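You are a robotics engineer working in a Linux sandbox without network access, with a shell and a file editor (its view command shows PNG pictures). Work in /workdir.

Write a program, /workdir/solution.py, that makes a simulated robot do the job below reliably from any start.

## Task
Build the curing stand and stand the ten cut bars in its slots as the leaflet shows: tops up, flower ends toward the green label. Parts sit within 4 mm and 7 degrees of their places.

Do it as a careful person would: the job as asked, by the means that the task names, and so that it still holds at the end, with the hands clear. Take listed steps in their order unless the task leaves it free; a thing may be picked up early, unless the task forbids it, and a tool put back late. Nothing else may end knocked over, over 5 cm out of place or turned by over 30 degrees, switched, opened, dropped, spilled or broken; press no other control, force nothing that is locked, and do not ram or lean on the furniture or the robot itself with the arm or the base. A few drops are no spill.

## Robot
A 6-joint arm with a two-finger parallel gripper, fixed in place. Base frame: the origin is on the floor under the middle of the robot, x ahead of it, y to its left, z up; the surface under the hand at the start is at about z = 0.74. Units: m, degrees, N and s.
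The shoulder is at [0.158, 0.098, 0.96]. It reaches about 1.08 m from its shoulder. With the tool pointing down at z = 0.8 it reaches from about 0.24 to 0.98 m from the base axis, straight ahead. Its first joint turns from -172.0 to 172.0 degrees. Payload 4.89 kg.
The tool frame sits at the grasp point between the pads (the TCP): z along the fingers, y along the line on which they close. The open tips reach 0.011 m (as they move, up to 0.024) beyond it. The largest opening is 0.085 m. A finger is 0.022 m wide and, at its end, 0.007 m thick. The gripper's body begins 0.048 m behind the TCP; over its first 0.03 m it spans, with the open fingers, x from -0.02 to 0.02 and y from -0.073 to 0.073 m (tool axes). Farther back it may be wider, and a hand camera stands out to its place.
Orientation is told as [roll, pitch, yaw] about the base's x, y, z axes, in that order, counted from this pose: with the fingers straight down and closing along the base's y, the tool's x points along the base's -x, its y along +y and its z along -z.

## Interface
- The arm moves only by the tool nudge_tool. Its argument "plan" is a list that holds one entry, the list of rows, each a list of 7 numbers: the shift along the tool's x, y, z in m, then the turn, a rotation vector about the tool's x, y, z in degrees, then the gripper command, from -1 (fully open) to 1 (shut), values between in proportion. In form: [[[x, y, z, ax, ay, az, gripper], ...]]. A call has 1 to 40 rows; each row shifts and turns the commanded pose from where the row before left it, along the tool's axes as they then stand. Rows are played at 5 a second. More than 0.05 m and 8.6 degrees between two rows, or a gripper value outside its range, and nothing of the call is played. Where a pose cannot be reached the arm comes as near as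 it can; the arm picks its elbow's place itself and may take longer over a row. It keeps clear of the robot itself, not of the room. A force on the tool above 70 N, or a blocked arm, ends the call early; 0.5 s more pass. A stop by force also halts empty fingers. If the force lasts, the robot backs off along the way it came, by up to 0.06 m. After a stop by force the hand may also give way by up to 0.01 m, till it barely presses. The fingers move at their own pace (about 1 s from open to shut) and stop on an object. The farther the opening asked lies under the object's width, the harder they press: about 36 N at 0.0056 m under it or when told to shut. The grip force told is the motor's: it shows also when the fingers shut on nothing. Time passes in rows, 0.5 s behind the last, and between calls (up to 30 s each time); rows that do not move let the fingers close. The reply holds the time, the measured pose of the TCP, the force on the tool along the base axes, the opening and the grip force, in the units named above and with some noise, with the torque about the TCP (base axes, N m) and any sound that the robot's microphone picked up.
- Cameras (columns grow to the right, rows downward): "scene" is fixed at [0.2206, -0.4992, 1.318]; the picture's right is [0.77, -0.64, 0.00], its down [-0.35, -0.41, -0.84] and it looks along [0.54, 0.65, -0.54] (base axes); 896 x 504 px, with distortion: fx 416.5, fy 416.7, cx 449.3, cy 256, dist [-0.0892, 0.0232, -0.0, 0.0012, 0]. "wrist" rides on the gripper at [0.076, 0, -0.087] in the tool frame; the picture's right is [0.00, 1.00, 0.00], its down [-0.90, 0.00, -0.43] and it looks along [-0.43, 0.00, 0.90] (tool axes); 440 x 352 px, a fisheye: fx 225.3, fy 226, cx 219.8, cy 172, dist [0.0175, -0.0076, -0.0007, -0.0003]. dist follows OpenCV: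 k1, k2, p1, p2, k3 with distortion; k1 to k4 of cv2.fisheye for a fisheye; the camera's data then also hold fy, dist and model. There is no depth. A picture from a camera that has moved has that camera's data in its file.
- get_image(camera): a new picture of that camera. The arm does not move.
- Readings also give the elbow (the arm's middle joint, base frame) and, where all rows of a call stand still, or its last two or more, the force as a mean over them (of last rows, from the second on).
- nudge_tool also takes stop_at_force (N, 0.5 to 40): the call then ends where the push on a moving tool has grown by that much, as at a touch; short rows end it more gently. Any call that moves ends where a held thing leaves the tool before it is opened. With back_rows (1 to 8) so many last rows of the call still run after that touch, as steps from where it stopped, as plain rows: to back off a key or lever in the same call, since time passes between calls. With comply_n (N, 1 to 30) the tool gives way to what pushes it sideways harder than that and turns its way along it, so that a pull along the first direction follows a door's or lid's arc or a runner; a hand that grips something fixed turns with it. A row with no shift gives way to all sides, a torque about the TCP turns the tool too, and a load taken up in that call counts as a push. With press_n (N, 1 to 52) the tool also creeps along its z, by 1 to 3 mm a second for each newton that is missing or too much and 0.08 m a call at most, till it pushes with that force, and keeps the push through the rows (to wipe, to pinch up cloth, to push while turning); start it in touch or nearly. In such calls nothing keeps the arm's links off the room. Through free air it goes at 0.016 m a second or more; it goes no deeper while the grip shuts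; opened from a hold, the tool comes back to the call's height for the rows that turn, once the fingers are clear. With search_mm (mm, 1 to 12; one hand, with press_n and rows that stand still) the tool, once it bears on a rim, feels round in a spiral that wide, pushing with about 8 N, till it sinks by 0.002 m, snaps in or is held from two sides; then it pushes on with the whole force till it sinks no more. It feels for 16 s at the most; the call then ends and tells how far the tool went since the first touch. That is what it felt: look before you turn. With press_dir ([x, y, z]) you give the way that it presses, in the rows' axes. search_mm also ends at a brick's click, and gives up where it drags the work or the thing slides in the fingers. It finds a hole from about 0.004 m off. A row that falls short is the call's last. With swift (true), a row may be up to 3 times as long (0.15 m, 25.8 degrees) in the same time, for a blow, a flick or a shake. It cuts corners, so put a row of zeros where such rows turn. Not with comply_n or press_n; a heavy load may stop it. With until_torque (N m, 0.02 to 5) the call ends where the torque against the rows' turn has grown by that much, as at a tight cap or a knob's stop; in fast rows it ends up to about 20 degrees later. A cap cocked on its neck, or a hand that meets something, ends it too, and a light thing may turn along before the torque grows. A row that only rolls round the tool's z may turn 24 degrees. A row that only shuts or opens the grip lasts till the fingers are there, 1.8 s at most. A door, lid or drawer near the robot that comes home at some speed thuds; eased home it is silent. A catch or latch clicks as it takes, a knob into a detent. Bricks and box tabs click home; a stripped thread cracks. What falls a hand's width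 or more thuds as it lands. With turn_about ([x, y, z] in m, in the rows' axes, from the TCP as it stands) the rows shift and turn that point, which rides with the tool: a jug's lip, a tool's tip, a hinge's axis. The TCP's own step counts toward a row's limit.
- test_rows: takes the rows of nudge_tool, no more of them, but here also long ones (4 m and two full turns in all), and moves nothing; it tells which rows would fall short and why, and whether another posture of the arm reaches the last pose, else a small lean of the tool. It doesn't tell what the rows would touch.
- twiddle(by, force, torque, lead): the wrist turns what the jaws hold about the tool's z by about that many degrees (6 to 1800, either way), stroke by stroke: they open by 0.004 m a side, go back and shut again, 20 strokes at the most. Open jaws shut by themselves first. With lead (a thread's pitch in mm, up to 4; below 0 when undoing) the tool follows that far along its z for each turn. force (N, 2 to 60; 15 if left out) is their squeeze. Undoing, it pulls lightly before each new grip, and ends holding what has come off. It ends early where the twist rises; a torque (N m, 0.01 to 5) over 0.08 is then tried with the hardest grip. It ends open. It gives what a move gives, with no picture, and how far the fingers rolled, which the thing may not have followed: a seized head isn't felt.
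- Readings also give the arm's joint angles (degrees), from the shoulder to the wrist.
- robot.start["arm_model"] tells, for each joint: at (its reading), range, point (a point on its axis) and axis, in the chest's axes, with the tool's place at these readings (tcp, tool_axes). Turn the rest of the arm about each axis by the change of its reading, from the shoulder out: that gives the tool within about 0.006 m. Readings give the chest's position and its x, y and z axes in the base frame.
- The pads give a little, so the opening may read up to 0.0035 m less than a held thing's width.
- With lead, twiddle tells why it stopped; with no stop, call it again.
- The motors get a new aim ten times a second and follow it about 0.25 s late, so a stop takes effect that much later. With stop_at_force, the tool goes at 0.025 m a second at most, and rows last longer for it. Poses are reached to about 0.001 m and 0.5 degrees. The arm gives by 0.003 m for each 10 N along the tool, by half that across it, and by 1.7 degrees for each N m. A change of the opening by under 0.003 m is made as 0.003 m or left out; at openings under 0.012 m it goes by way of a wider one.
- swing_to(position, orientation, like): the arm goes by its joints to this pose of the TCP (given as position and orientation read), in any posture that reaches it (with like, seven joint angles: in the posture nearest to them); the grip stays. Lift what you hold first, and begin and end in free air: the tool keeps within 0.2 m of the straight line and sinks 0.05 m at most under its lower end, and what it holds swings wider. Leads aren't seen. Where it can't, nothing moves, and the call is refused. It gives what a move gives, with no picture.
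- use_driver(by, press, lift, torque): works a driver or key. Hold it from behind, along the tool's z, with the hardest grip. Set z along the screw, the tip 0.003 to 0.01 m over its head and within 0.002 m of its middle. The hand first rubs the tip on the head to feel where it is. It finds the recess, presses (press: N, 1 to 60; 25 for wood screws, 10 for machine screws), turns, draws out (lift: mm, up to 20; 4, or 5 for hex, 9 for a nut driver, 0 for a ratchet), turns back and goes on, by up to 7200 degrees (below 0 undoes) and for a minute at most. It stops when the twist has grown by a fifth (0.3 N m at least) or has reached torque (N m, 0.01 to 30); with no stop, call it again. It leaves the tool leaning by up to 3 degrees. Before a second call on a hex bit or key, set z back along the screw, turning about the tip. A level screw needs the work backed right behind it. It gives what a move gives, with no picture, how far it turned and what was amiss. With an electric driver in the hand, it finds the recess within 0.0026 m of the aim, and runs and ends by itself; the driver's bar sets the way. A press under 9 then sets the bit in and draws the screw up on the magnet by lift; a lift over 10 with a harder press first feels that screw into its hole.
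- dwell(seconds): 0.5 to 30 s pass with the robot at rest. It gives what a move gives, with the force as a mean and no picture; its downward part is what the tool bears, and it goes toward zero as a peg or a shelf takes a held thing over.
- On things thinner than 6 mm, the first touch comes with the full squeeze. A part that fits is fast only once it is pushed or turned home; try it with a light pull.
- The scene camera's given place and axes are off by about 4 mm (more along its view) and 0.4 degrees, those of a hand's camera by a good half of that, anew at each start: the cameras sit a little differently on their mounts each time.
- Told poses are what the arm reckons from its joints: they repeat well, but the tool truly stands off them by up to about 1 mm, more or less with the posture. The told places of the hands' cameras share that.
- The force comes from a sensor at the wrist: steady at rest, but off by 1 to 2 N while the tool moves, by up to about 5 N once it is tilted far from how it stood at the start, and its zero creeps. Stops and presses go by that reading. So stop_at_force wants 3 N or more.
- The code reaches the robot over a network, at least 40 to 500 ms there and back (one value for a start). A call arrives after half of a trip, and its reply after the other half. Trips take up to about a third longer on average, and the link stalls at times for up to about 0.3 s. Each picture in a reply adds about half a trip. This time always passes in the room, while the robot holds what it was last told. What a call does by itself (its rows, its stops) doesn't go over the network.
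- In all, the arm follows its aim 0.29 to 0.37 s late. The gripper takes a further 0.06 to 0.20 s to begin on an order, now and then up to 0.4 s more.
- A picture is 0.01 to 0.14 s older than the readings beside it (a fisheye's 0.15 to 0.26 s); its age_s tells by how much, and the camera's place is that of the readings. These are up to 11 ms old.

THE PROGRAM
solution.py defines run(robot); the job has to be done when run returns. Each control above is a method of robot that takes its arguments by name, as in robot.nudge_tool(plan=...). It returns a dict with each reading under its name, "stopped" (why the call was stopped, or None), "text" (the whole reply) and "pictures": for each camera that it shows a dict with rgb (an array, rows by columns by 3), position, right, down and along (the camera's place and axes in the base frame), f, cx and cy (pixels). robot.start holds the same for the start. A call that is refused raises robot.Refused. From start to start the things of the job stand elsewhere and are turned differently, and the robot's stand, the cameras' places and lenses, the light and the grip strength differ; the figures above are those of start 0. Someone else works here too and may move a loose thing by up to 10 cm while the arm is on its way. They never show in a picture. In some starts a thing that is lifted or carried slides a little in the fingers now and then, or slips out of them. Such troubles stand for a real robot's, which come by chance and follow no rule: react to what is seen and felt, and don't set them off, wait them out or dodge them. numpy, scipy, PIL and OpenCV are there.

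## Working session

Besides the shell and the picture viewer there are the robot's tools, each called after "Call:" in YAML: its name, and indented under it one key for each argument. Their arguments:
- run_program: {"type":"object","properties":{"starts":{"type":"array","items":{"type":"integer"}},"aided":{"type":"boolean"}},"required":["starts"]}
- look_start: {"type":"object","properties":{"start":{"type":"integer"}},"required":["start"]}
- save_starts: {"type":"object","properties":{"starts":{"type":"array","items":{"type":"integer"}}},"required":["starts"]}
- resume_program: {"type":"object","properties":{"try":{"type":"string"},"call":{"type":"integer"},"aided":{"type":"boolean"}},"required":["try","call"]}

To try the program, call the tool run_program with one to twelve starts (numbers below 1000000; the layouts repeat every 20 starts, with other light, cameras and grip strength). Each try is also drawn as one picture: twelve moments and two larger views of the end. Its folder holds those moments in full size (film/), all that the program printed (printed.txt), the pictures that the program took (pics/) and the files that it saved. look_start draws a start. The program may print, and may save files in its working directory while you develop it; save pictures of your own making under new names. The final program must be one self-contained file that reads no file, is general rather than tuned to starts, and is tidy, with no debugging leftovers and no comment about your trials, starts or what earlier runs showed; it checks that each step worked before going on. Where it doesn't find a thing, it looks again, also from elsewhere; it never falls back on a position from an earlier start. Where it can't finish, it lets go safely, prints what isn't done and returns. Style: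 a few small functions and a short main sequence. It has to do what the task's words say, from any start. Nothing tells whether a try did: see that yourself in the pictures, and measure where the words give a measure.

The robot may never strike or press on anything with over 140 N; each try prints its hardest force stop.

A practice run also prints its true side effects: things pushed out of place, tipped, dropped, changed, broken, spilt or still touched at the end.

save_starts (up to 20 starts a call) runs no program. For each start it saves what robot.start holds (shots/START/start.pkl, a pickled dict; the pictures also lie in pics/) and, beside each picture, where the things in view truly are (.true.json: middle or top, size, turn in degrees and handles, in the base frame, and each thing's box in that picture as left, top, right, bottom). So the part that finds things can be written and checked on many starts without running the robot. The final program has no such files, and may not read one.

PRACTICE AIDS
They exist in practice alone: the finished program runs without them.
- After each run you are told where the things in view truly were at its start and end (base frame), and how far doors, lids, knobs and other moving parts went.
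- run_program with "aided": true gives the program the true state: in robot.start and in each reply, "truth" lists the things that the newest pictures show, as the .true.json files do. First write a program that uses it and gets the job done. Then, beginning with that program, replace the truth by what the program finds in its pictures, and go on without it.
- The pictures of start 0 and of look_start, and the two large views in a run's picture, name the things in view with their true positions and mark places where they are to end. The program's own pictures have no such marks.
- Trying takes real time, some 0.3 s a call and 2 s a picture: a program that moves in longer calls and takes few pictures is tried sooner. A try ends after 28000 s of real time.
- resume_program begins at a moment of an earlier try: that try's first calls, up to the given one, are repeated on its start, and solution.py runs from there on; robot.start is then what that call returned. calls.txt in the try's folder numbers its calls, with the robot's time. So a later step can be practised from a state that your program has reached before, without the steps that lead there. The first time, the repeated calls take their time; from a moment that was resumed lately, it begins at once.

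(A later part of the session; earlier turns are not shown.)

```bash
cd /workdir && cat build.py && cat src/a_base.py src/b_models.py
```

```text
import sys,glob,numpy as np
W=np.load('/workdir/W.npy').T
s=''.join(open(f).read() for f in sorted(glob.glob('/workdir/src/[a-z]_*.py')))
s=s.replace('@@W@@',',\n'.join('    ['+', '.join(f'{v+0:g}' for v in r)+']' for r in W))
open('/workdir/core.py','w').write(s)
if len(sys.argv)>1: open('/workdir/solution.py','w').write(s+''.join(open(f).read() for f in sys.argv[1:] if f!='final'))
"""Build the curing stand and stand the ten soap bars in it.

The wrist camera fits shape and colour models of the parts; a planner picks
grasps and routes that clear them; every step is checked by sight and feel.
Poses are 4 x 4 matrices in the base frame, in metres and degrees.
"""
import functools
import itertools

import cv2
import numpy as np
from scipy.optimize import least_squares
from scipy.spatial.transform import Rotation
from scipy.special import softmax

TABLE = 0.74
WIDEST = 0.085
SHOULDER = np.array([0.06, 0.0, 0.96])
UPPER_ARM, FOREARM, WRIST_SIDE, WRIST_LINK, HAND_LENGTH = 0.425, 0.392, 0.134, 0.1, 0.242
X, Y, Z = np.eye(3)
RANDOM = np.random.default_rng(0)


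class Trouble(Exception):
    """A step did not go as expected."""


# ---------------------------------------------------------------- geometry

def frame(position=(0, 0, 0), axes=np.eye(3)):
    position, axes = np.asarray(position), np.asarray(axes)
    pose = np.zeros(np.broadcast_shapes(position.shape[:-1], axes.shape[:-2]) + (4, 4))
    pose[..., :3, :3], pose[..., :3, 3], pose[..., 3, 3] = axes, position, 1
    return pose


def mesh(*values):
    """All combinations of the values, as rows."""
    return np.stack(np.meshgrid(*values, indexing="ij"), -1).reshape(-1, len(values))


def turn(order, *degrees):
    """All combinations of turns about the named fixed axes."""
    return frame(axes=Rotation.from_euler(order, mesh(*degrees), degrees=True).as_matrix()).squeeze()


def twist(step):
    """The pose for a shift and a rotation vector in radians."""
    axes = Rotation.from_rotvec(step[..., 3:].reshape(-1, 3)).as_matrix()
    return frame(step[..., :3], axes.reshape(step.shape[:-1] + (3, 3)))


def raised(pose, height):
    return frame((0, 0, height)) @ pose


def carry(pose, points):
    return points @ pose[..., :3, :3].swapaxes(-1, -2) + pose[..., None, :3, 3]


def unit(vectors):
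    return vectors / np.linalg.norm(vectors, axis=-1, keepdims=True)


def apart(a, b):
    """Distance and angle between poses."""
    cosine = ((a[..., :3, :3] * b[..., :3, :3]).sum((-1, -2)) - 1) / 2
    return np.linalg.norm(a[..., :3, 3] - b[..., :3, 3], axis=-1), np.degrees(np.arccos(np.clip(cosine, -1, 1)))


inverse = np.linalg.inv
DOWN = turn("y", 180)


# ---------------------------------------------------------------- the arm

def wrist_axes(position, along):
    """The axes of the first two wrist joints for a tool position and direction."""
    x, y, _ = np.moveaxis(position - HAND_LENGTH * along - SHOULDER, -1, 0)
    swing = np.arctan2(y, x) - np.arcsin(np.minimum(WRIST_SIDE / np.hypot(x, y), 1))
    side = np.stack([-np.sin(swing), np.cos(swing), 0 * swing], -1)
    return side, unit(np.cross(along, side))


def last_joint(pose):
    out = wrist_axes(pose[..., :3, 3], pose[..., :3, 2])[1]
    return np.arctan2((out * pose[..., :3, 1]).sum(-1), -(out * pose[..., :3, 0]).sum(-1))


def posture(poses, spare=0.0):
    """Whether the arm reaches each pose with some length to spare, and points along its wrist and forearm."""
    position, along = poses[..., :3, 3], poses[..., :3, 2]
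    side, out = wrist_axes(position, along)
    wrist = position - HAND_LENGTH * along
    bend = wrist - WRIST_LINK * out
    end = bend - WRIST_SIDE * side
    ahead, span = np.cross(side, Z), np.linalg.norm(end - SHOULDER, axis=-1)
    opposite = np.arccos(np.clip((UPPER_ARM ** 2 + span ** 2 - FOREARM ** 2) / (2 * UPPER_ARM * span), -1, 1))
    rise = np.arctan2(end[..., 2] - SHOULDER[2], ((end - SHOULDER) * ahead).sum(-1)) + opposite
    forearm = unit(end - SHOULDER - UPPER_ARM * (np.cos(rise)[..., None] * ahead + np.sin(rise)[..., None] * Z))
    reached = ((0.22 < span) & (span < UPPER_ARM + FOREARM - 0.004 - spare) & (np.abs((along * side).sum(-1)) < 0.87)
               & (along[..., 2] < -0.2) & (np.abs(last_joint(poses)) < np.radians(171 - 500 * spare)))
    return reached, np.stack([wrist, bend, (bend + end) / 2, end, end - 0.08 * forearm, end - 0.16 * forearm], -2)


def between(a, b, step):
    """Poses on the straight way from a to b, with the last joint inside its range."""
    for count in itertools.count(int(apart(a, b)[0] / step) + 2):
        position = np.linspace(a[:3, 3], b[:3, 3], count)
        along = unit(np.linspace(a[:3, 2], b[:3, 2], count))
        roll = np.linspace(last_joint(a), last_joint(b), count)[:, None]
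        out = wrist_axes(position, along)[1]
        x = -out * np.cos(roll) - np.cross(along, out) * np.sin(roll)
        way = frame(position, np.stack([x, np.cross(along, x), along], -1))
        if apart(way[:-1], way[1:])[1].max() < 8.4:
            return way[1:]


class Arm:
    def __init__(self, robot):
        self.robot, self.opening = robot, WIDEST
        self.note(robot.start)
        self.aim = self.pose

    def note(self, reply):
        self.pose = frame(reply["position"]) @ turn("xyz", *reply["orientation"]) @ DOWN
        self.width = reply["grip_width"]

    def play(self, rows, **options):
        grip = 1 - 2 * self.opening / WIDEST
        reply = self.robot.nudge_tool(plan=[[[*map(float, row), grip] for row in rows]], **options)
        self.note(reply)
        return reply["stopped"]

    def grip(self, opening):
        self.opening = float(opening)
        self.play(np.zeros((1, 6)))

    def move(self, *goals, step=0.035, touch=None):
        """Go through the goals. With touch, stop at that force and tell whether it was felt."""
        way = [self.aim]
        for goal in goals:
            if len(goals) == 1 or not np.allclose(goal, way[-1], atol=1e-4):
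                way += [*between(way[-1], goal, step)] + [goal] * (not touch)
        way = np.array(way + way[-1:] * (not touch))
        steps = inverse(way[:-1]) @ way[1:]
        rows = np.c_[steps[:, :3, 3], Rotation.from_matrix(steps[:, :3, :3]).as_rotvec(degrees=True)]
        for first in range(0, len(rows), 40):
            stopped = self.play(rows[first:first + 40], **({"stop_at_force": touch} if touch else {}))
            if stopped:
                break
        distance, angle = apart(self.pose, way[-1])
        self.aim = between(self.pose, way[-1], 1)[0] if distance < 0.0012 and angle < 0.6 else self.pose
        if stopped and "as was asked" in stopped:
            self.aim = frame(self.pose[:3, 3], way[-1, :3, :3])
            return True
        if stopped or distance > 0.01:
            self.aim = self.pose
            raise Trouble(stopped or "the arm fell short of its goal")
        return False


# ---------------------------------------------------------------- shapes

MAT, WOOD, CREAM, GREEN, DARK, RED, WHITE = range(7)
HOLES = np.array([(x, y, 0) for x in (0.042, -0.042) for y in (-0.128, 0.128)])
SLOTS = 0.045 * np.arange(-2, 3)[:, None] * Y
BASE_PLATE, DECK_PLATE, RAIL, BOARD_PLATE, POST_SHAFT = 0.018, 0.012, 0.014, 0.009, 0.1


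def box(x, y, z):
    """Lower and upper corner; a single number is a half width."""
    return np.array([v if np.ndim(v) else (-v, v) for v in (x, y, z)]).T


def shell(boxes, pitch):
    """Points on the faces of boxes."""
    points = []
    for low, high in boxes:
        grid = mesh(*[np.linspace(a, b, int(np.ceil((b - a) / pitch)) + 1) for a, b in zip(low, high)])
        points.append(grid[((grid == low) | (grid == high)).any(1)])
    return np.concatenate(points)


def patch(corner, u, v, colour, pitch):
    """Skin samples of a parallelogram, as rows of position, normal times area, and colour."""
    cells = mesh(*[(np.arange(n) + 0.5) / n for n in np.ceil(np.linalg.norm([u, v], axis=1) / pitch - 0.01)])
    return np.c_[corner + cells @ [u, v], np.tile([*np.cross(u, v) / len(cells), colour], (len(cells), 1))]


def moved_skin(poses, skin):
    return np.concatenate([np.c_[carry(pose, skin[:, :3]), skin[:, 3:6] @ pose[:3, :3].T, skin[:, 6]] for pose in poses])


def band(x, y, z, width, colour):
    """A level strip all round a rectangle of these half sizes."""
    half = np.r_[patch((x, -y, z), width * X, (2 * y + width) * Y, colour, 0.005),
                 patch((-x - width, y, z), (2 * x + width) * X, width * Y, colour, 0.005)]
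    return moved_skin(turn("z", [0, 180]), half)


def slab_skin(x, y, z, border):
    return np.r_[band(x - border, y - border, z, border, WOOD), band(x + 0.002, y + 0.002, z / 2, 0.022, MAT)]


def bar_skin(pitch=0.003):
    """The flower end points to -x and the ragged green top to +z."""
    def layers(x):
        tops = [[0] * 7, [31, 29, 28, 25, 21.5, 18, 10.5], [36, 40, 42.5, 44, 45.5, 48, 51], [65, 66, 68, 74, 72, 66, 63]]
        z = [np.interp(x * 1000, [-39, -26, -13, -6, 2, 16, 39], row) / 1000 - 0.038 for row in tops]
        return list(zip(z, z[1:], (DARK, CREAM, GREEN)))

    skin = [patch((-0.039, -0.0125, -0.038), 0.025 * Y, 0.078 * X, DARK, pitch)]
    for x in np.arange(-0.039, 0.038, pitch):
        near, far = layers(x)[2][1], layers(x + pitch)[2][1]
        skin.append(patch((x, -0.0125, near), (pitch, 0, far - near), 0.025 * Y, GREEN, pitch))
        for low, high, colour in layers(x + pitch / 2):
            skin.append(patch((x, -0.0125, low), pitch * X, (high - low) * Z, colour, pitch))
            skin.append(patch((x, 0.0125, low), (high - low) * Z, pitch * X, colour, pitch))
    for end in (-1, 1):
        for low, high, colour in layers(0.039 * end):
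            skin.append(patch((0.039 * end, -0.0125 * end, low), 0.025 * end * Y, (high - low) * Z, colour, pitch))
    return np.concatenate(skin)


def post_skin(sides=24):
    outline = [(0, -0.064), (0.003, -0.064), (0.0047, -0.061), (0.0047, -0.05), (0.008, -0.05)]
    outline += [(r, -z) for r, z in outline[::-1]]
    strip = []
    for (r, z), (next_r, next_z) in zip(outline, outline[1:]):
        width = np.pi * (r + next_r) / sides
        strip.append(patch((r, -width / 2, z), width * Y, (next_r - r, 0, next_z - z), RED, 0.0025))
    return moved_skin(turn("z", np.arange(sides) * 360 / sides), np.concatenate(strip))


def leaflet_skin():
    sheet = frame((0.095, 0, 0.133)) @ turn("y", -54.5)
    return np.r_[moved_skin([sheet], band(0.133, 0.18, 0, 0.03, WHITE)),
                 patch((-0.035, -0.25, 0), 0.03 * X, 0.5 * Y, MAT, 0.005),
                 moved_skin([sheet, frame(0.47 * Y) @ sheet], patch((-0.16, -0.255, 0), 0.15 * X, 0.04 * Y, MAT, 0.005))]


def plate_edges(top):
    """Points where a plate's wood ends, each with the way to the darker side."""
    edges = [(*hole + top * Z + 0.005 * way, *-way) for hole in HOLES for way in turn("z", range(0, 360, 30))[:, :3, 0]]
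    for side in (-1, 1):
        edges += [(x, 0.14 * side, top, 0, side, 0) for x in np.linspace(-0.05, 0.05, 16)]
        edges += [(0.055 * side, y, top, side, 0, 0) for y in np.linspace(-0.136, 0.136, 45)]
        edges += [(x, y - 0.0225 + 0.0075 * side, top + RAIL, 0, side, 0) for x in (-0.02, 0.02) for y in SLOTS[1:, 1]]
    return np.array(edges)


def tip_reach(opening):
    """How far the finger tips stand beyond the TCP."""
    return np.sqrt(0.057 ** 2 - (opening / 2 - 0.006) ** 2) - 0.033


def hand_boxes(opening):
    """The boxes of both fingers, and those of the body with its camera."""
    y, tip = opening / 2, tip_reach(opening)
    finger = np.array([box(0.011, (y, y + 0.007), (tip - 0.038, tip)),
                       box(0.007, (y + 0.007, y + 0.013), (tip - 0.038, tip - 0.006)),
                       box(0.014, (y, y + 0.018), (tip - 0.056, tip - 0.038)),
                       box(0.011, (y + 0.018, y + 0.034), (tip - 0.056, tip - 0.042)),
                       box(0.018, (y / 2 + 0.003, y / 2 + 0.052), (tip - 0.078, tip - 0.056))])
    body = [box(0.02, 0.02, (-0.06, -0.046)), box(0.021, y / 3 + 0.061, (-0.08, -0.056)),
            box(0.038, 0.045, (-0.11, -0.08)), box(0.036, 0.036, (-0.2, -0.11)),
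            box((0.038, 0.097), 0.022, (-0.115, -0.075)), box((-0.058, -0.038), 0.022, (-0.115, -0.08))]
    return np.r_[finger, np.sort(finger * (1, -1, 1), axis=1)], np.array(body)


def plate_boxes(top):
    return [box(0.055, 0.14, (0, top)), box(0.049, 0.113, (top, top + RAIL))]


class Kind:
    """Shape and looks of a thing. Rests are the ways it can lie; kinds without them stay level."""

    def __init__(self, name, boxes, skin, colour, rests=None, edges=None):
        self.name, self.boxes, self.colour, self.rests, self.edges = name, np.array(boxes), colour, rests, edges
        self.skin = RANDOM.permutation(skin).astype(np.float32)
        self.shell = shell(self.boxes, 0.01)
        self.radius = np.linalg.norm(self.shell, axis=1).max()


class Thing:
    """A thing on the table; its pose is None while its place is unknown."""

    def __init__(self, kind, pose=None):
        self.kind, self.pose = kind, pose


BASE = Kind("base", plate_boxes(BASE_PLATE), slab_skin(0.055, 0.14, BASE_PLATE, 0.02), WOOD, edges=plate_edges(BASE_PLATE))
DECK = Kind("deck", plate_boxes(DECK_PLATE), slab_skin(0.055, 0.14, DECK_PLATE, 0.02), WOOD, edges=plate_edges(DECK_PLATE))
BOARD = Kind("board", [box(0.11, 0.13, (0, BOARD_PLATE)), box((0.06, 0.09), 0.065, (0, 0.025))],
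             slab_skin(0.11, 0.13, BOARD_PLATE, 0.025), WOOD)
LEAFLET = Kind("leaflet", [box((0.71 * z, 0.2), 0.21, (z, z + 0.027)) for z in np.arange(10) * 0.027], leaflet_skin(), WHITE)
POST = Kind("post", [box(0.0075, 0.0075, 0.05), box(0.0045, 0.0045, 0.064)], post_skin(), RED, turn("y", [0, 90, 90]))
BAR = Kind("bar", [box(0.039, 0.0125, (-0.038, 0.028)), box((-0.016, 0.012), 0.0125, (0.028, 0.036))], bar_skin(), GREEN,
           np.r_[turn("y", [0, 90, -90, -90, 180]), turn("x", [90, -90])])
```

```bash
cd /workdir && cat src/c_vision.py src/d_plan.py
```

```text
# ---------------------------------------------------------------- seeing

# One row for each colour: softmax weights on all pair products of 1 and the colour features.
COLOUR_WEIGHTS = np.array([
@@W@@], np.float32)
BLOWN_OUT = (0.5, 0.4, 0.8, 0, 0, 0, 0.9)
LEVEL, FREE = np.array([1, 1, 0, 0, 0, 1]), np.ones(6)


def colour_features(rgb):
    """Redness, yellowness, brightness and glare of each pixel."""
    smooth = cv2.GaussianBlur(rgb.astype(np.float32), (0, 0), 0.7)
    r, g, b = np.moveaxis(np.log(smooth + 6), -1, 0)
    glare = np.clip((smooth - 243) / 11, 0, 1).mean(-1)
    return np.stack([r - g, g - b, g - np.percentile(g[:200], 75), glare], -1)


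def mat_tint(images):
    """The colour cast, read off the table's mat, which is the least red thing in view."""
    pixels = np.concatenate([colour_features(rgb)[:200].reshape(-1, 4) for rgb in images])
    pixels = pixels[(pixels[:, 2] > -0.8) & (pixels[:, 3] == 0)]
    return np.median(pixels[pixels[:, 0] < np.percentile(pixels[:, 0], 10) + 0.025], axis=0) * np.float32([1, 1, 0, 0])


def colour_maps(rgb, tint):
    """For each colour a map that runs from -1 (surely not) to 1 (surely so)."""
    features = np.dstack([np.ones(rgb.shape[:2], np.float32), colour_features(rgb) - tint])
    first, second = np.triu_indices(5)
    chances = softmax(features[..., first] * features[..., second] @ COLOUR_WEIGHTS.T, axis=-1)
    chances[features[..., 4] > 0.9] = BLOWN_OUT
    return np.array([cv2.GaussianBlur(2 * chance - 1, (0, 0), 0.8) for chance in np.moveaxis(chances, -1, 0)])


class Lens:
    """The wrist camera's fisheye, its colour cast and its error of mounting."""

    def __init__(self, picture):
        self.focal, self.centre = np.float32([picture["f"], picture["fy"]]), np.float32([picture["cx"], picture["cy"]])
        self.bend = np.float32([*picture["dist"][::-1], 1])
        self.height, self.width = picture["rgb"].shape[:2]
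        self.mount, self.tint = np.eye(4), None
        flat = (mesh(range(0, self.height, 2), range(0, self.width, 2))[:, ::-1] + 0.5 - self.centre) / self.focal
        angle = radius = np.linalg.norm(flat, axis=1, keepdims=True)
        for _ in range(6):
            angle = radius / np.polyval(self.bend, angle ** 2)
        self.rays = np.float32(np.c_[flat / radius * np.sin(angle), np.cos(angle)])
        inside = (radius < 1.04).reshape(self.height // 2, -1)
        self.inside = np.pad(inside[2:-2, 2:-2], 2).ravel()

    def project(self, points):
        radius = np.sqrt(points[..., :1] ** 2 + points[..., 1:2] ** 2) + 1e-9
        angle = np.arctan2(radius, points[..., 2:])
        return points[..., :2] * (angle * np.polyval(self.bend, angle ** 2) / radius) * self.focal + self.centre

    def trace(self, pose, boxes):
        """The distance along each ray to boxes that have this pose in the camera's frame."""
        depth = np.full(len(self.rays), 9, np.float32)
        eye, axes = inverse(pose)[:3, 3], np.float32(pose[:3, :3])
        for corners in np.float32(boxes - eye):
            middle = corners.mean(0)
            slack = middle @ middle - ((corners[1] - middle) ** 2).sum()
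            near = np.flatnonzero(self.rays @ (axes @ middle) > (np.sqrt(slack) if slack > 0 else -9))
            low, high = corners[..., None] / (axes.T @ self.rays[near].T + 1e-9)
            enter, leave = np.minimum(low, high).max(0), np.maximum(low, high).min(0)
            depth[near] = np.minimum(depth[near], np.where((0 < enter) & (enter < leave), enter, 9))
        return depth


class View:
    """One picture, with what is known to stand in front of the thing looked for."""

    def __init__(self, lens, picture, hand, opening):
        self.lens, self.rgb = lens, picture["rgb"]
        self.told = frame(picture["position"], np.array([picture[axis] for axis in ("right", "down", "along")]).T)
        fingers, body = hand_boxes(opening)
        self.hand = lens.inside * lens.trace(inverse(self.camera) @ hand, np.r_[fingers, body[:3]] + box(*[0.001] * 3))
        self.traces = {}

    @property
    def camera(self):
        return self.told @ self.lens.mount

    def maps(self):
        return np.concatenate(colour_maps(self.rgb, self.lens.tint))

    def focus(self, kind, others):
        """Hide what the others cover, and count little what shows another thing of the same kind."""
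        self.depth, self.worth = self.hand, np.ones_like(self.hand)
        for other in others:
            key = other.pose.tobytes() + self.lens.mount.tobytes()
            if key not in self.traces:
                self.traces[key] = self.lens.trace(inverse(self.camera) @ other.pose, other.kind.boxes)
            self.depth = np.minimum(self.depth, self.traces[key])
            if other.kind is kind:
                self.worth[self.traces[key] < 9] = 0.25

    def locate(self, points):
        """Pixels, their worth (0 where hidden) and the distances of points in the camera's frame."""
        pixels = np.clip(self.lens.project(points), 0, np.float32([self.lens.width - 1, self.lens.height - 1]))
        cell = (pixels / 2 + 0.25).astype(np.int32)
        cell = cell[..., 1] * (self.lens.width // 2) + cell[..., 0]
        distance = np.sqrt(np.einsum("...i,...i", points, points))
        return pixels, self.worth[cell] * (distance < self.depth[cell] + 0.002), distance

    def compare(self, poses, skin):
        """Pixel counts for a skin at each pose: agreeing less disagreeing, in sight, and in all."""
        poses = np.float32(inverse(self.camera) @ poses)
        pixels, worth, distance = self.locate(carry(poses, skin[:, :3]))
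        eyes = -np.einsum("kij,ki->kj", poses[:, :3, :3], poses[:, :3, 3])
        facing = np.maximum(eyes @ skin[:, 3:6].T - (skin[:, :3] * skin[:, 3:6]).sum(1), 0)
        pixels[..., 1] += skin[:, 6] * self.lens.height
        area = facing * self.lens.focal.prod() / (distance * distance * distance)
        match = cv2.remap(self.maps, pixels, None, cv2.INTER_LINEAR)
        return (match * worth * area).sum(1), (worth * area).sum(1), area.sum(1) + 1e-6

    def vote(self, points, colour):
        """How surely each point shows the colour: 0 where it is hidden."""
        pixels, worth, _ = self.locate(np.float32(carry(inverse(self.camera), points)))
        u, v = np.moveaxis(np.rint(pixels).astype(int), -1, 0)
        return np.clip(self.maps[v + colour * self.lens.height, u], -np.ceil(worth), worth)

    def edges(self, plate, reach):
        """Seek a plate's edges within reach pixels: their model points, pixels and normals, and how many should show."""
        pose, model = inverse(self.camera) @ plate.pose, plate.kind.edges
        points = carry(pose, model[:, :3])
        pixels, worth, distance = self.locate(points)
        tangent = self.lens.project(carry(pose, model[:, :3] + 1e-4 * np.cross(Z, model[:, 3:]))) - self.lens.project(points)
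        normals = unit(tangent)[:, ::-1] * (-1, 1)
        offsets = np.arange(-reach - 1, reach + 1.01, 0.1)
        lines = np.float32(pixels[:, None] + offsets[:, None] * normals[:, None])
        light = cv2.remap(cv2.GaussianBlur(np.float32(self.rgb[..., 0]), (0, 0), 0.7), lines, None, cv2.INTER_CUBIC)
        drop = light[:, :-20] - light[:, 20:]
        best = drop.argmax(1)
        sight = unit(inverse(pose)[:3, 3] - model[:, :3])
        rays = model[:, None, :3] + np.linspace(0.002, 0.028, 14)[:, None] * sight[:, None]
        shown = (worth > 0) & (sight[:, 2] > 0.5) & (box_distance(rays, plate.kind.boxes).min(1) > 0.0008)
        found = shown & (drop.max(1) > 0.06 * light.max(1)) & (best > 0) & (best < drop.shape[1] - 1)
        return model[found, :3], lines[found, best[found] + 10], normals[found], shown.sum()


def box_distance(points, boxes):
    gaps = [np.abs(points - corners.mean(0)) - (corners[1] - corners[0]) / 2 for corners in boxes]
    return np.min([np.linalg.norm(np.maximum(gap, 0), axis=-1) + np.minimum(gap.max(-1), 0) for gap in gaps], axis=0)


def evidence(kind, poses, views, samples=None):
    return np.stack([view.compare(poses, kind.skin[:samples]) for view in views], axis=1)


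def judge(kind, pose, views):
    """Agreement from -1 to 1, how many whole views' worth is in sight, and how many views vouch for the pose."""
    net, shown, whole = evidence(kind, pose[None], views)[..., 0]
    return net.sum() / max(shown.sum(), 1), (shown / whole).sum(), (net > 0.12 * whole).sum()


def climb(score, poses, spread, rounds, tries):
    """Improve each pose by random steps that shrink to a sixth of the spread."""
    for size in np.geomspace(1, 1 / 6, rounds):
        steps = RANDOM.normal(size=(len(poses), tries // 2, 6)) * spread * size
        steps = np.concatenate([steps, -steps], axis=1)
        values = score((poses[:, None] @ twist(steps)).reshape(-1, 4, 4)).reshape(len(poses), -1)
        poses = poses @ twist(np.take_along_axis(steps, np.argsort(-values)[:, :tries // 5, None], 1).mean(1))
    return poses


def spread_of(kind, distance, freedom):
    return distance * freedom * np.repeat([1, 1.5 / kind.radius], 3)


def fit(kind, pose, views, freedom=FREE, stiffness=0.0):
    """Refine a pose by colours; stiffness holds it back where the views say little."""
    pixels = evidence(kind, pose[None], views)[2].sum()

    def score(poses):
        distance, angle = apart(poses, pose)
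        return evidence(kind, poses, views)[0].sum(0) - stiffness * pixels * np.hypot(distance / 0.001, angle / 2)

    return climb(score, pose[None], spread_of(kind, 0.002, freedom), 16, 30)[0]


def guesses(kind, views, spot, reach, count=6000):
    """Random poses that put the kind's telling colour where the views agree on seeing it."""
    points = RANDOM.uniform((-reach, -reach, 0), (reach, reach, 0.23), (120000, 3)) + (*spot[:2], TABLE)
    votes = np.array([view.vote(points, kind.colour) for view in views])
    weights = np.maximum(np.minimum(votes, 2 * votes).sum(0) - 0.9, 0).astype(float) ** 2
    if not weights.any():
        return np.zeros((0, 4, 4))
    seeds = RANDOM.choice(points, count, p=weights / weights.sum())
    if kind.rests is None:
        poses = turn("z", RANDOM.uniform(-50, 50, count))
    else:
        tilts = RANDOM.normal(size=(count, 6)) * (0, 0, 0, 1, 1, 0) * RANDOM.choice([0, 0, 0.5], (count, 1))
        poses = turn("z", RANDOM.uniform(-180, 180, count)) @ twist(tilts) @ RANDOM.choice(kind.rests, count)
    marks = RANDOM.choice(kind.skin[kind.skin[:, 6] == kind.colour, :3], (count, 1))
    poses[:, :3, 3] = seeds - carry(poses, marks)[:, 0]
    if kind.rests is None:
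        poses[:, 2, 3] = TABLE + (kind is DECK) * RANDOM.choice([0, 0, BASE_PLATE + POST_SHAFT], count)
    return poses


def search(kind, views, others, spot, reach):
    """The pose near a spot that the views support best and that no other thing takes up."""
    core = kind.boxes[0].mean(0) + mesh(*[(-0.25, 0, 0.25)] * 3) * np.ptp(kind.boxes[0], axis=0)
    freedom = LEVEL if kind.rests is None else FREE
    poses = guesses(kind, views, spot, reach)
    for keep, samples, step in ((60, 120, 0.12), (8, 400, 0.06), (1, None, 0.03)):
        poses = poses[clearance(carry(poses, core), 0, others) > 0]
        poses = poses[clearance(carry(poses, kind.shell[::1 + len(poses) // 400]), 0, others) < 0.008 + 0.1 * step]
        if not len(poses):
            return None

        def score(poses):
            net, _, whole = evidence(kind, poses, views, samples)
            return (net / whole).sum(0)

        poses = climb(score, poses[np.argsort(-score(poses))[:keep]], spread_of(kind, step * kind.radius, freedom), 8, 16)
    return poses[0]


def align(plates, views, freedom=LEVEL, calibrate=False):
    """Fit plates, and the camera's mount if asked, to edges. Gives the share of edges that then match."""
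    lens, starts = views[0].lens, [plate.pose for plate in plates]
    mount, scale = lens.mount, np.array([FREE * calibrate] + [freedom] * len(plates)) * np.repeat([0.001, 0.005], 3)

    def misfit(values, edges):
        changes = twist(values.reshape(-1, 6) * scale)
        lens.mount = mount @ changes[0]
        for plate, start, change in zip(plates, starts, changes[1:]):
            plate.pose = start @ change
        return np.concatenate([((lens.project(carry(inverse(view.camera) @ plate.pose, points)) - pixels) * normals).sum(1)
                               for view, plate, points, pixels, normals, _ in edges] + [0.2 * values])

    values = np.zeros(scale.size)
    for reach in (7, 4, 2):
        edges = [(view, plate, *view.edges(plate, reach)) for view in views for plate in plates]
        values = least_squares(misfit, values, loss="cauchy", f_scale=reach / 5, args=(edges,), max_nfev=30).x
        matched = (np.abs(misfit(values, edges)[:-values.size]) < 1).sum()
    return matched / max(sum(edge[-1] for edge in edges), 30)


def clearance(points, radii, things):
    """The least gap between spheres and the table or the things, for each set of spheres."""
    gaps = points[..., 2] - TABLE
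    flat = np.float32(points[..., :2])
    for thing in things:
        offset = flat - np.float32(thing.pose[:2, 3])
        near = np.einsum("...i,...i", offset, offset) < (thing.kind.radius + radii + 0.02) ** 2
        near &= points[..., 2] - radii < carry(thing.pose, thing.kind.shell)[:, 2].max() + 0.02
        gaps[near] = np.minimum(gaps[near], box_distance(carry(inverse(thing.pose), points[near]), thing.kind.boxes))
    return (gaps - radii).min(-1)


# ---------------------------------------------------------------- planning

HOVER = 0.06
Grip = collections.namedtuple("Grip", "width opening grasps costs")
Plan = collections.namedtuple("Plan", "cost grip start grasp goal")


@functools.cache
def hand_spheres(opening):
    fingers, body = hand_boxes(opening)
    fingers, body = shell(fingers, 0.012), shell(body, 0.022)
    return np.r_[fingers, body], np.r_[np.full(len(fingers), 0.001), np.full(len(body), 0.005)]


def room(poses, opening, things, load=None, spare=0.0):
    """The gap that hand, arm and load keep to everything at each pose; negative where it is out of reach."""
    points, radii = hand_spheres(opening)
    if load is not None:
        points, radii = np.r_[points, load], np.r_[radii, np.full(len(load), 0.004)]
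    reached, links = posture(poses, spare)
    gaps = np.where(reached, clearance(links, 0.066, things), -1)
    todo = np.flatnonzero(gaps > 0)
    for part in np.array_split(todo, len(todo) // 200 + 1):
        gaps[part] = clearance(carry(poses[part], points), radii, things)
    return gaps


def route(start, goal, opening, things, load=None):
    """The lowest clear way between two poses, as waypoints, or None."""
    def options(pose):
        poses = frame(np.outer([0, 0.015, 0.035, 0.06, 0.09, 0.125, 0.165, 0.21, 0.26], Z)) @ pose
        return poses[room(poses, opening, things, load) > 0.006]

    arches = itertools.product(options(start), options(goal), (0, 0.05, 0.12))
    for a, b, arch in sorted(arches, key=lambda way: way[0][2, 3] + way[1][2, 3] + 3 * way[2])[:120]:
        way = between(a, b, 0.012)
        top = frame((-arch / 2, 0, arch)) @ way[len(way) // 2]
        if arch:
            way = np.r_[between(a, top, 0.012), between(top, b, 0.012)]
        if all(room(part, opening, things, load).min() > 0.006 for part in (way[::5], way)):
            return [a, top, b, goal] if arch else [a, b, goal]
    return None


def make_grip(kind, width, opening, bites, turns, cost=0.0):
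    """Tool poses, in a thing's frame, that have the pads on one of the bites and the hand clear of the thing."""
    grasps = (frame(bites)[:, None] @ turns @ frame((0, 0, 0.012 - tip_reach(width)))).reshape(-1, 4, 4)
    costs = cost + 10 * np.repeat(np.linalg.norm(bites, axis=1), len(turns))
    clear = box_distance(carry(grasps, hand_spheres(opening)[0]), kind.boxes).min(1) > 0.0025
    clear |= kind is DECK
    return Grip(width, opening, grasps[clear], costs[clear])


@functools.cache
def grips(kind):
    """The ways to hold a kind of part, and the turns that leave it looking the same."""
    def all_round(step):
        return turn("zy", [0, 180], range(0, 360, step))

    if kind is DECK:
        return [make_grip(kind, 0.062, 0.078, [(0, 0, 0.024)], turn("y", [180, 172]))], turn("z", [0, 180])
    if kind is POST:
        bites, turns = [(0, 0, 0.031), (0, 0, 0.045), (0, 0, 0.012)], turn("y", range(120, 241, 15))
        return ([make_grip(kind, 0.016, opening, bites, turns, cost) for opening, cost in ((0.032, 0), (0.023, 1))],
                turn("xz", [0, 180], range(0, 360, 15)))
    faces = [(x, 0, z) for x in (-0.021, 0.021) for z in (0.013, -0.005, -0.022)] + [(0, 0, 0.02), (0, 0, -0.022)]
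    ends = [(0, y, z) for y in (-0.005, 0.005) for z in (0.01, -0.005, -0.02)]
    return ([make_grip(kind, 0.025, opening, faces, all_round(5), cost) for opening, cost in ((0.04, 0), (0.032, 1))]
            + [make_grip(kind, 0.078, WIDEST, ends, turn("z", 90) @ all_round(15), 1)], np.eye(4)[None])


def release_opening(grip):
    return min(grip.width + 0.008, grip.opening)


def strain(poses, opening, things, lifts):
    """How awkward it is to come straight down to each pose; infinite where it can't be done."""
    flat = poses.reshape(-1, 4, 4)
    gaps = np.full(len(flat), 0.005)
    for lift in lifts:
        open_ = gaps > 0
        gaps[open_] = np.minimum(gaps[open_], room(raised(flat[open_], lift), opening, things, spare=0.008))
    cost = 1 + flat[:, 2, 2] + np.abs(flat[:, 2, 1]) + (last_joint(flat) / 3) ** 2 + 300 * (0.005 - gaps)
    return np.where(gaps > 0, cost, np.inf).reshape(poses.shape[:-2])


def plans(thing, goals, things):
    """Ways to take a thing and set it down at one of the goals in a single grasp, the easiest first."""
    all_grips, twins = grips(thing.kind)
    starts, ends = thing.pose @ twins, (goals[:, None] @ twins).reshape(-1, 4, 4)
    for grip in all_grips:
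        taking = strain(starts @ grip.grasps[:, None], grip.opening, things, (0, HOVER / 2, HOVER)) + grip.costs[:, None]
        usable = np.flatnonzero(np.isfinite(taking.min(1)))
        usable = usable[::1 + len(usable) * len(ends) // 6000]
        setting = strain(ends @ grip.grasps[usable, None], release_opening(grip), things, (0, 0.04))
        found = [Plan(taking[i].min() + costs.min(), grip, starts[taking[i].argmin()], grip.grasps[i], ends[costs.argmin()])
                 for i, costs in zip(usable, setting) if np.isfinite(costs.min())]
        yield from sorted(found, key=lambda plan: plan.cost)[:12:2]
```

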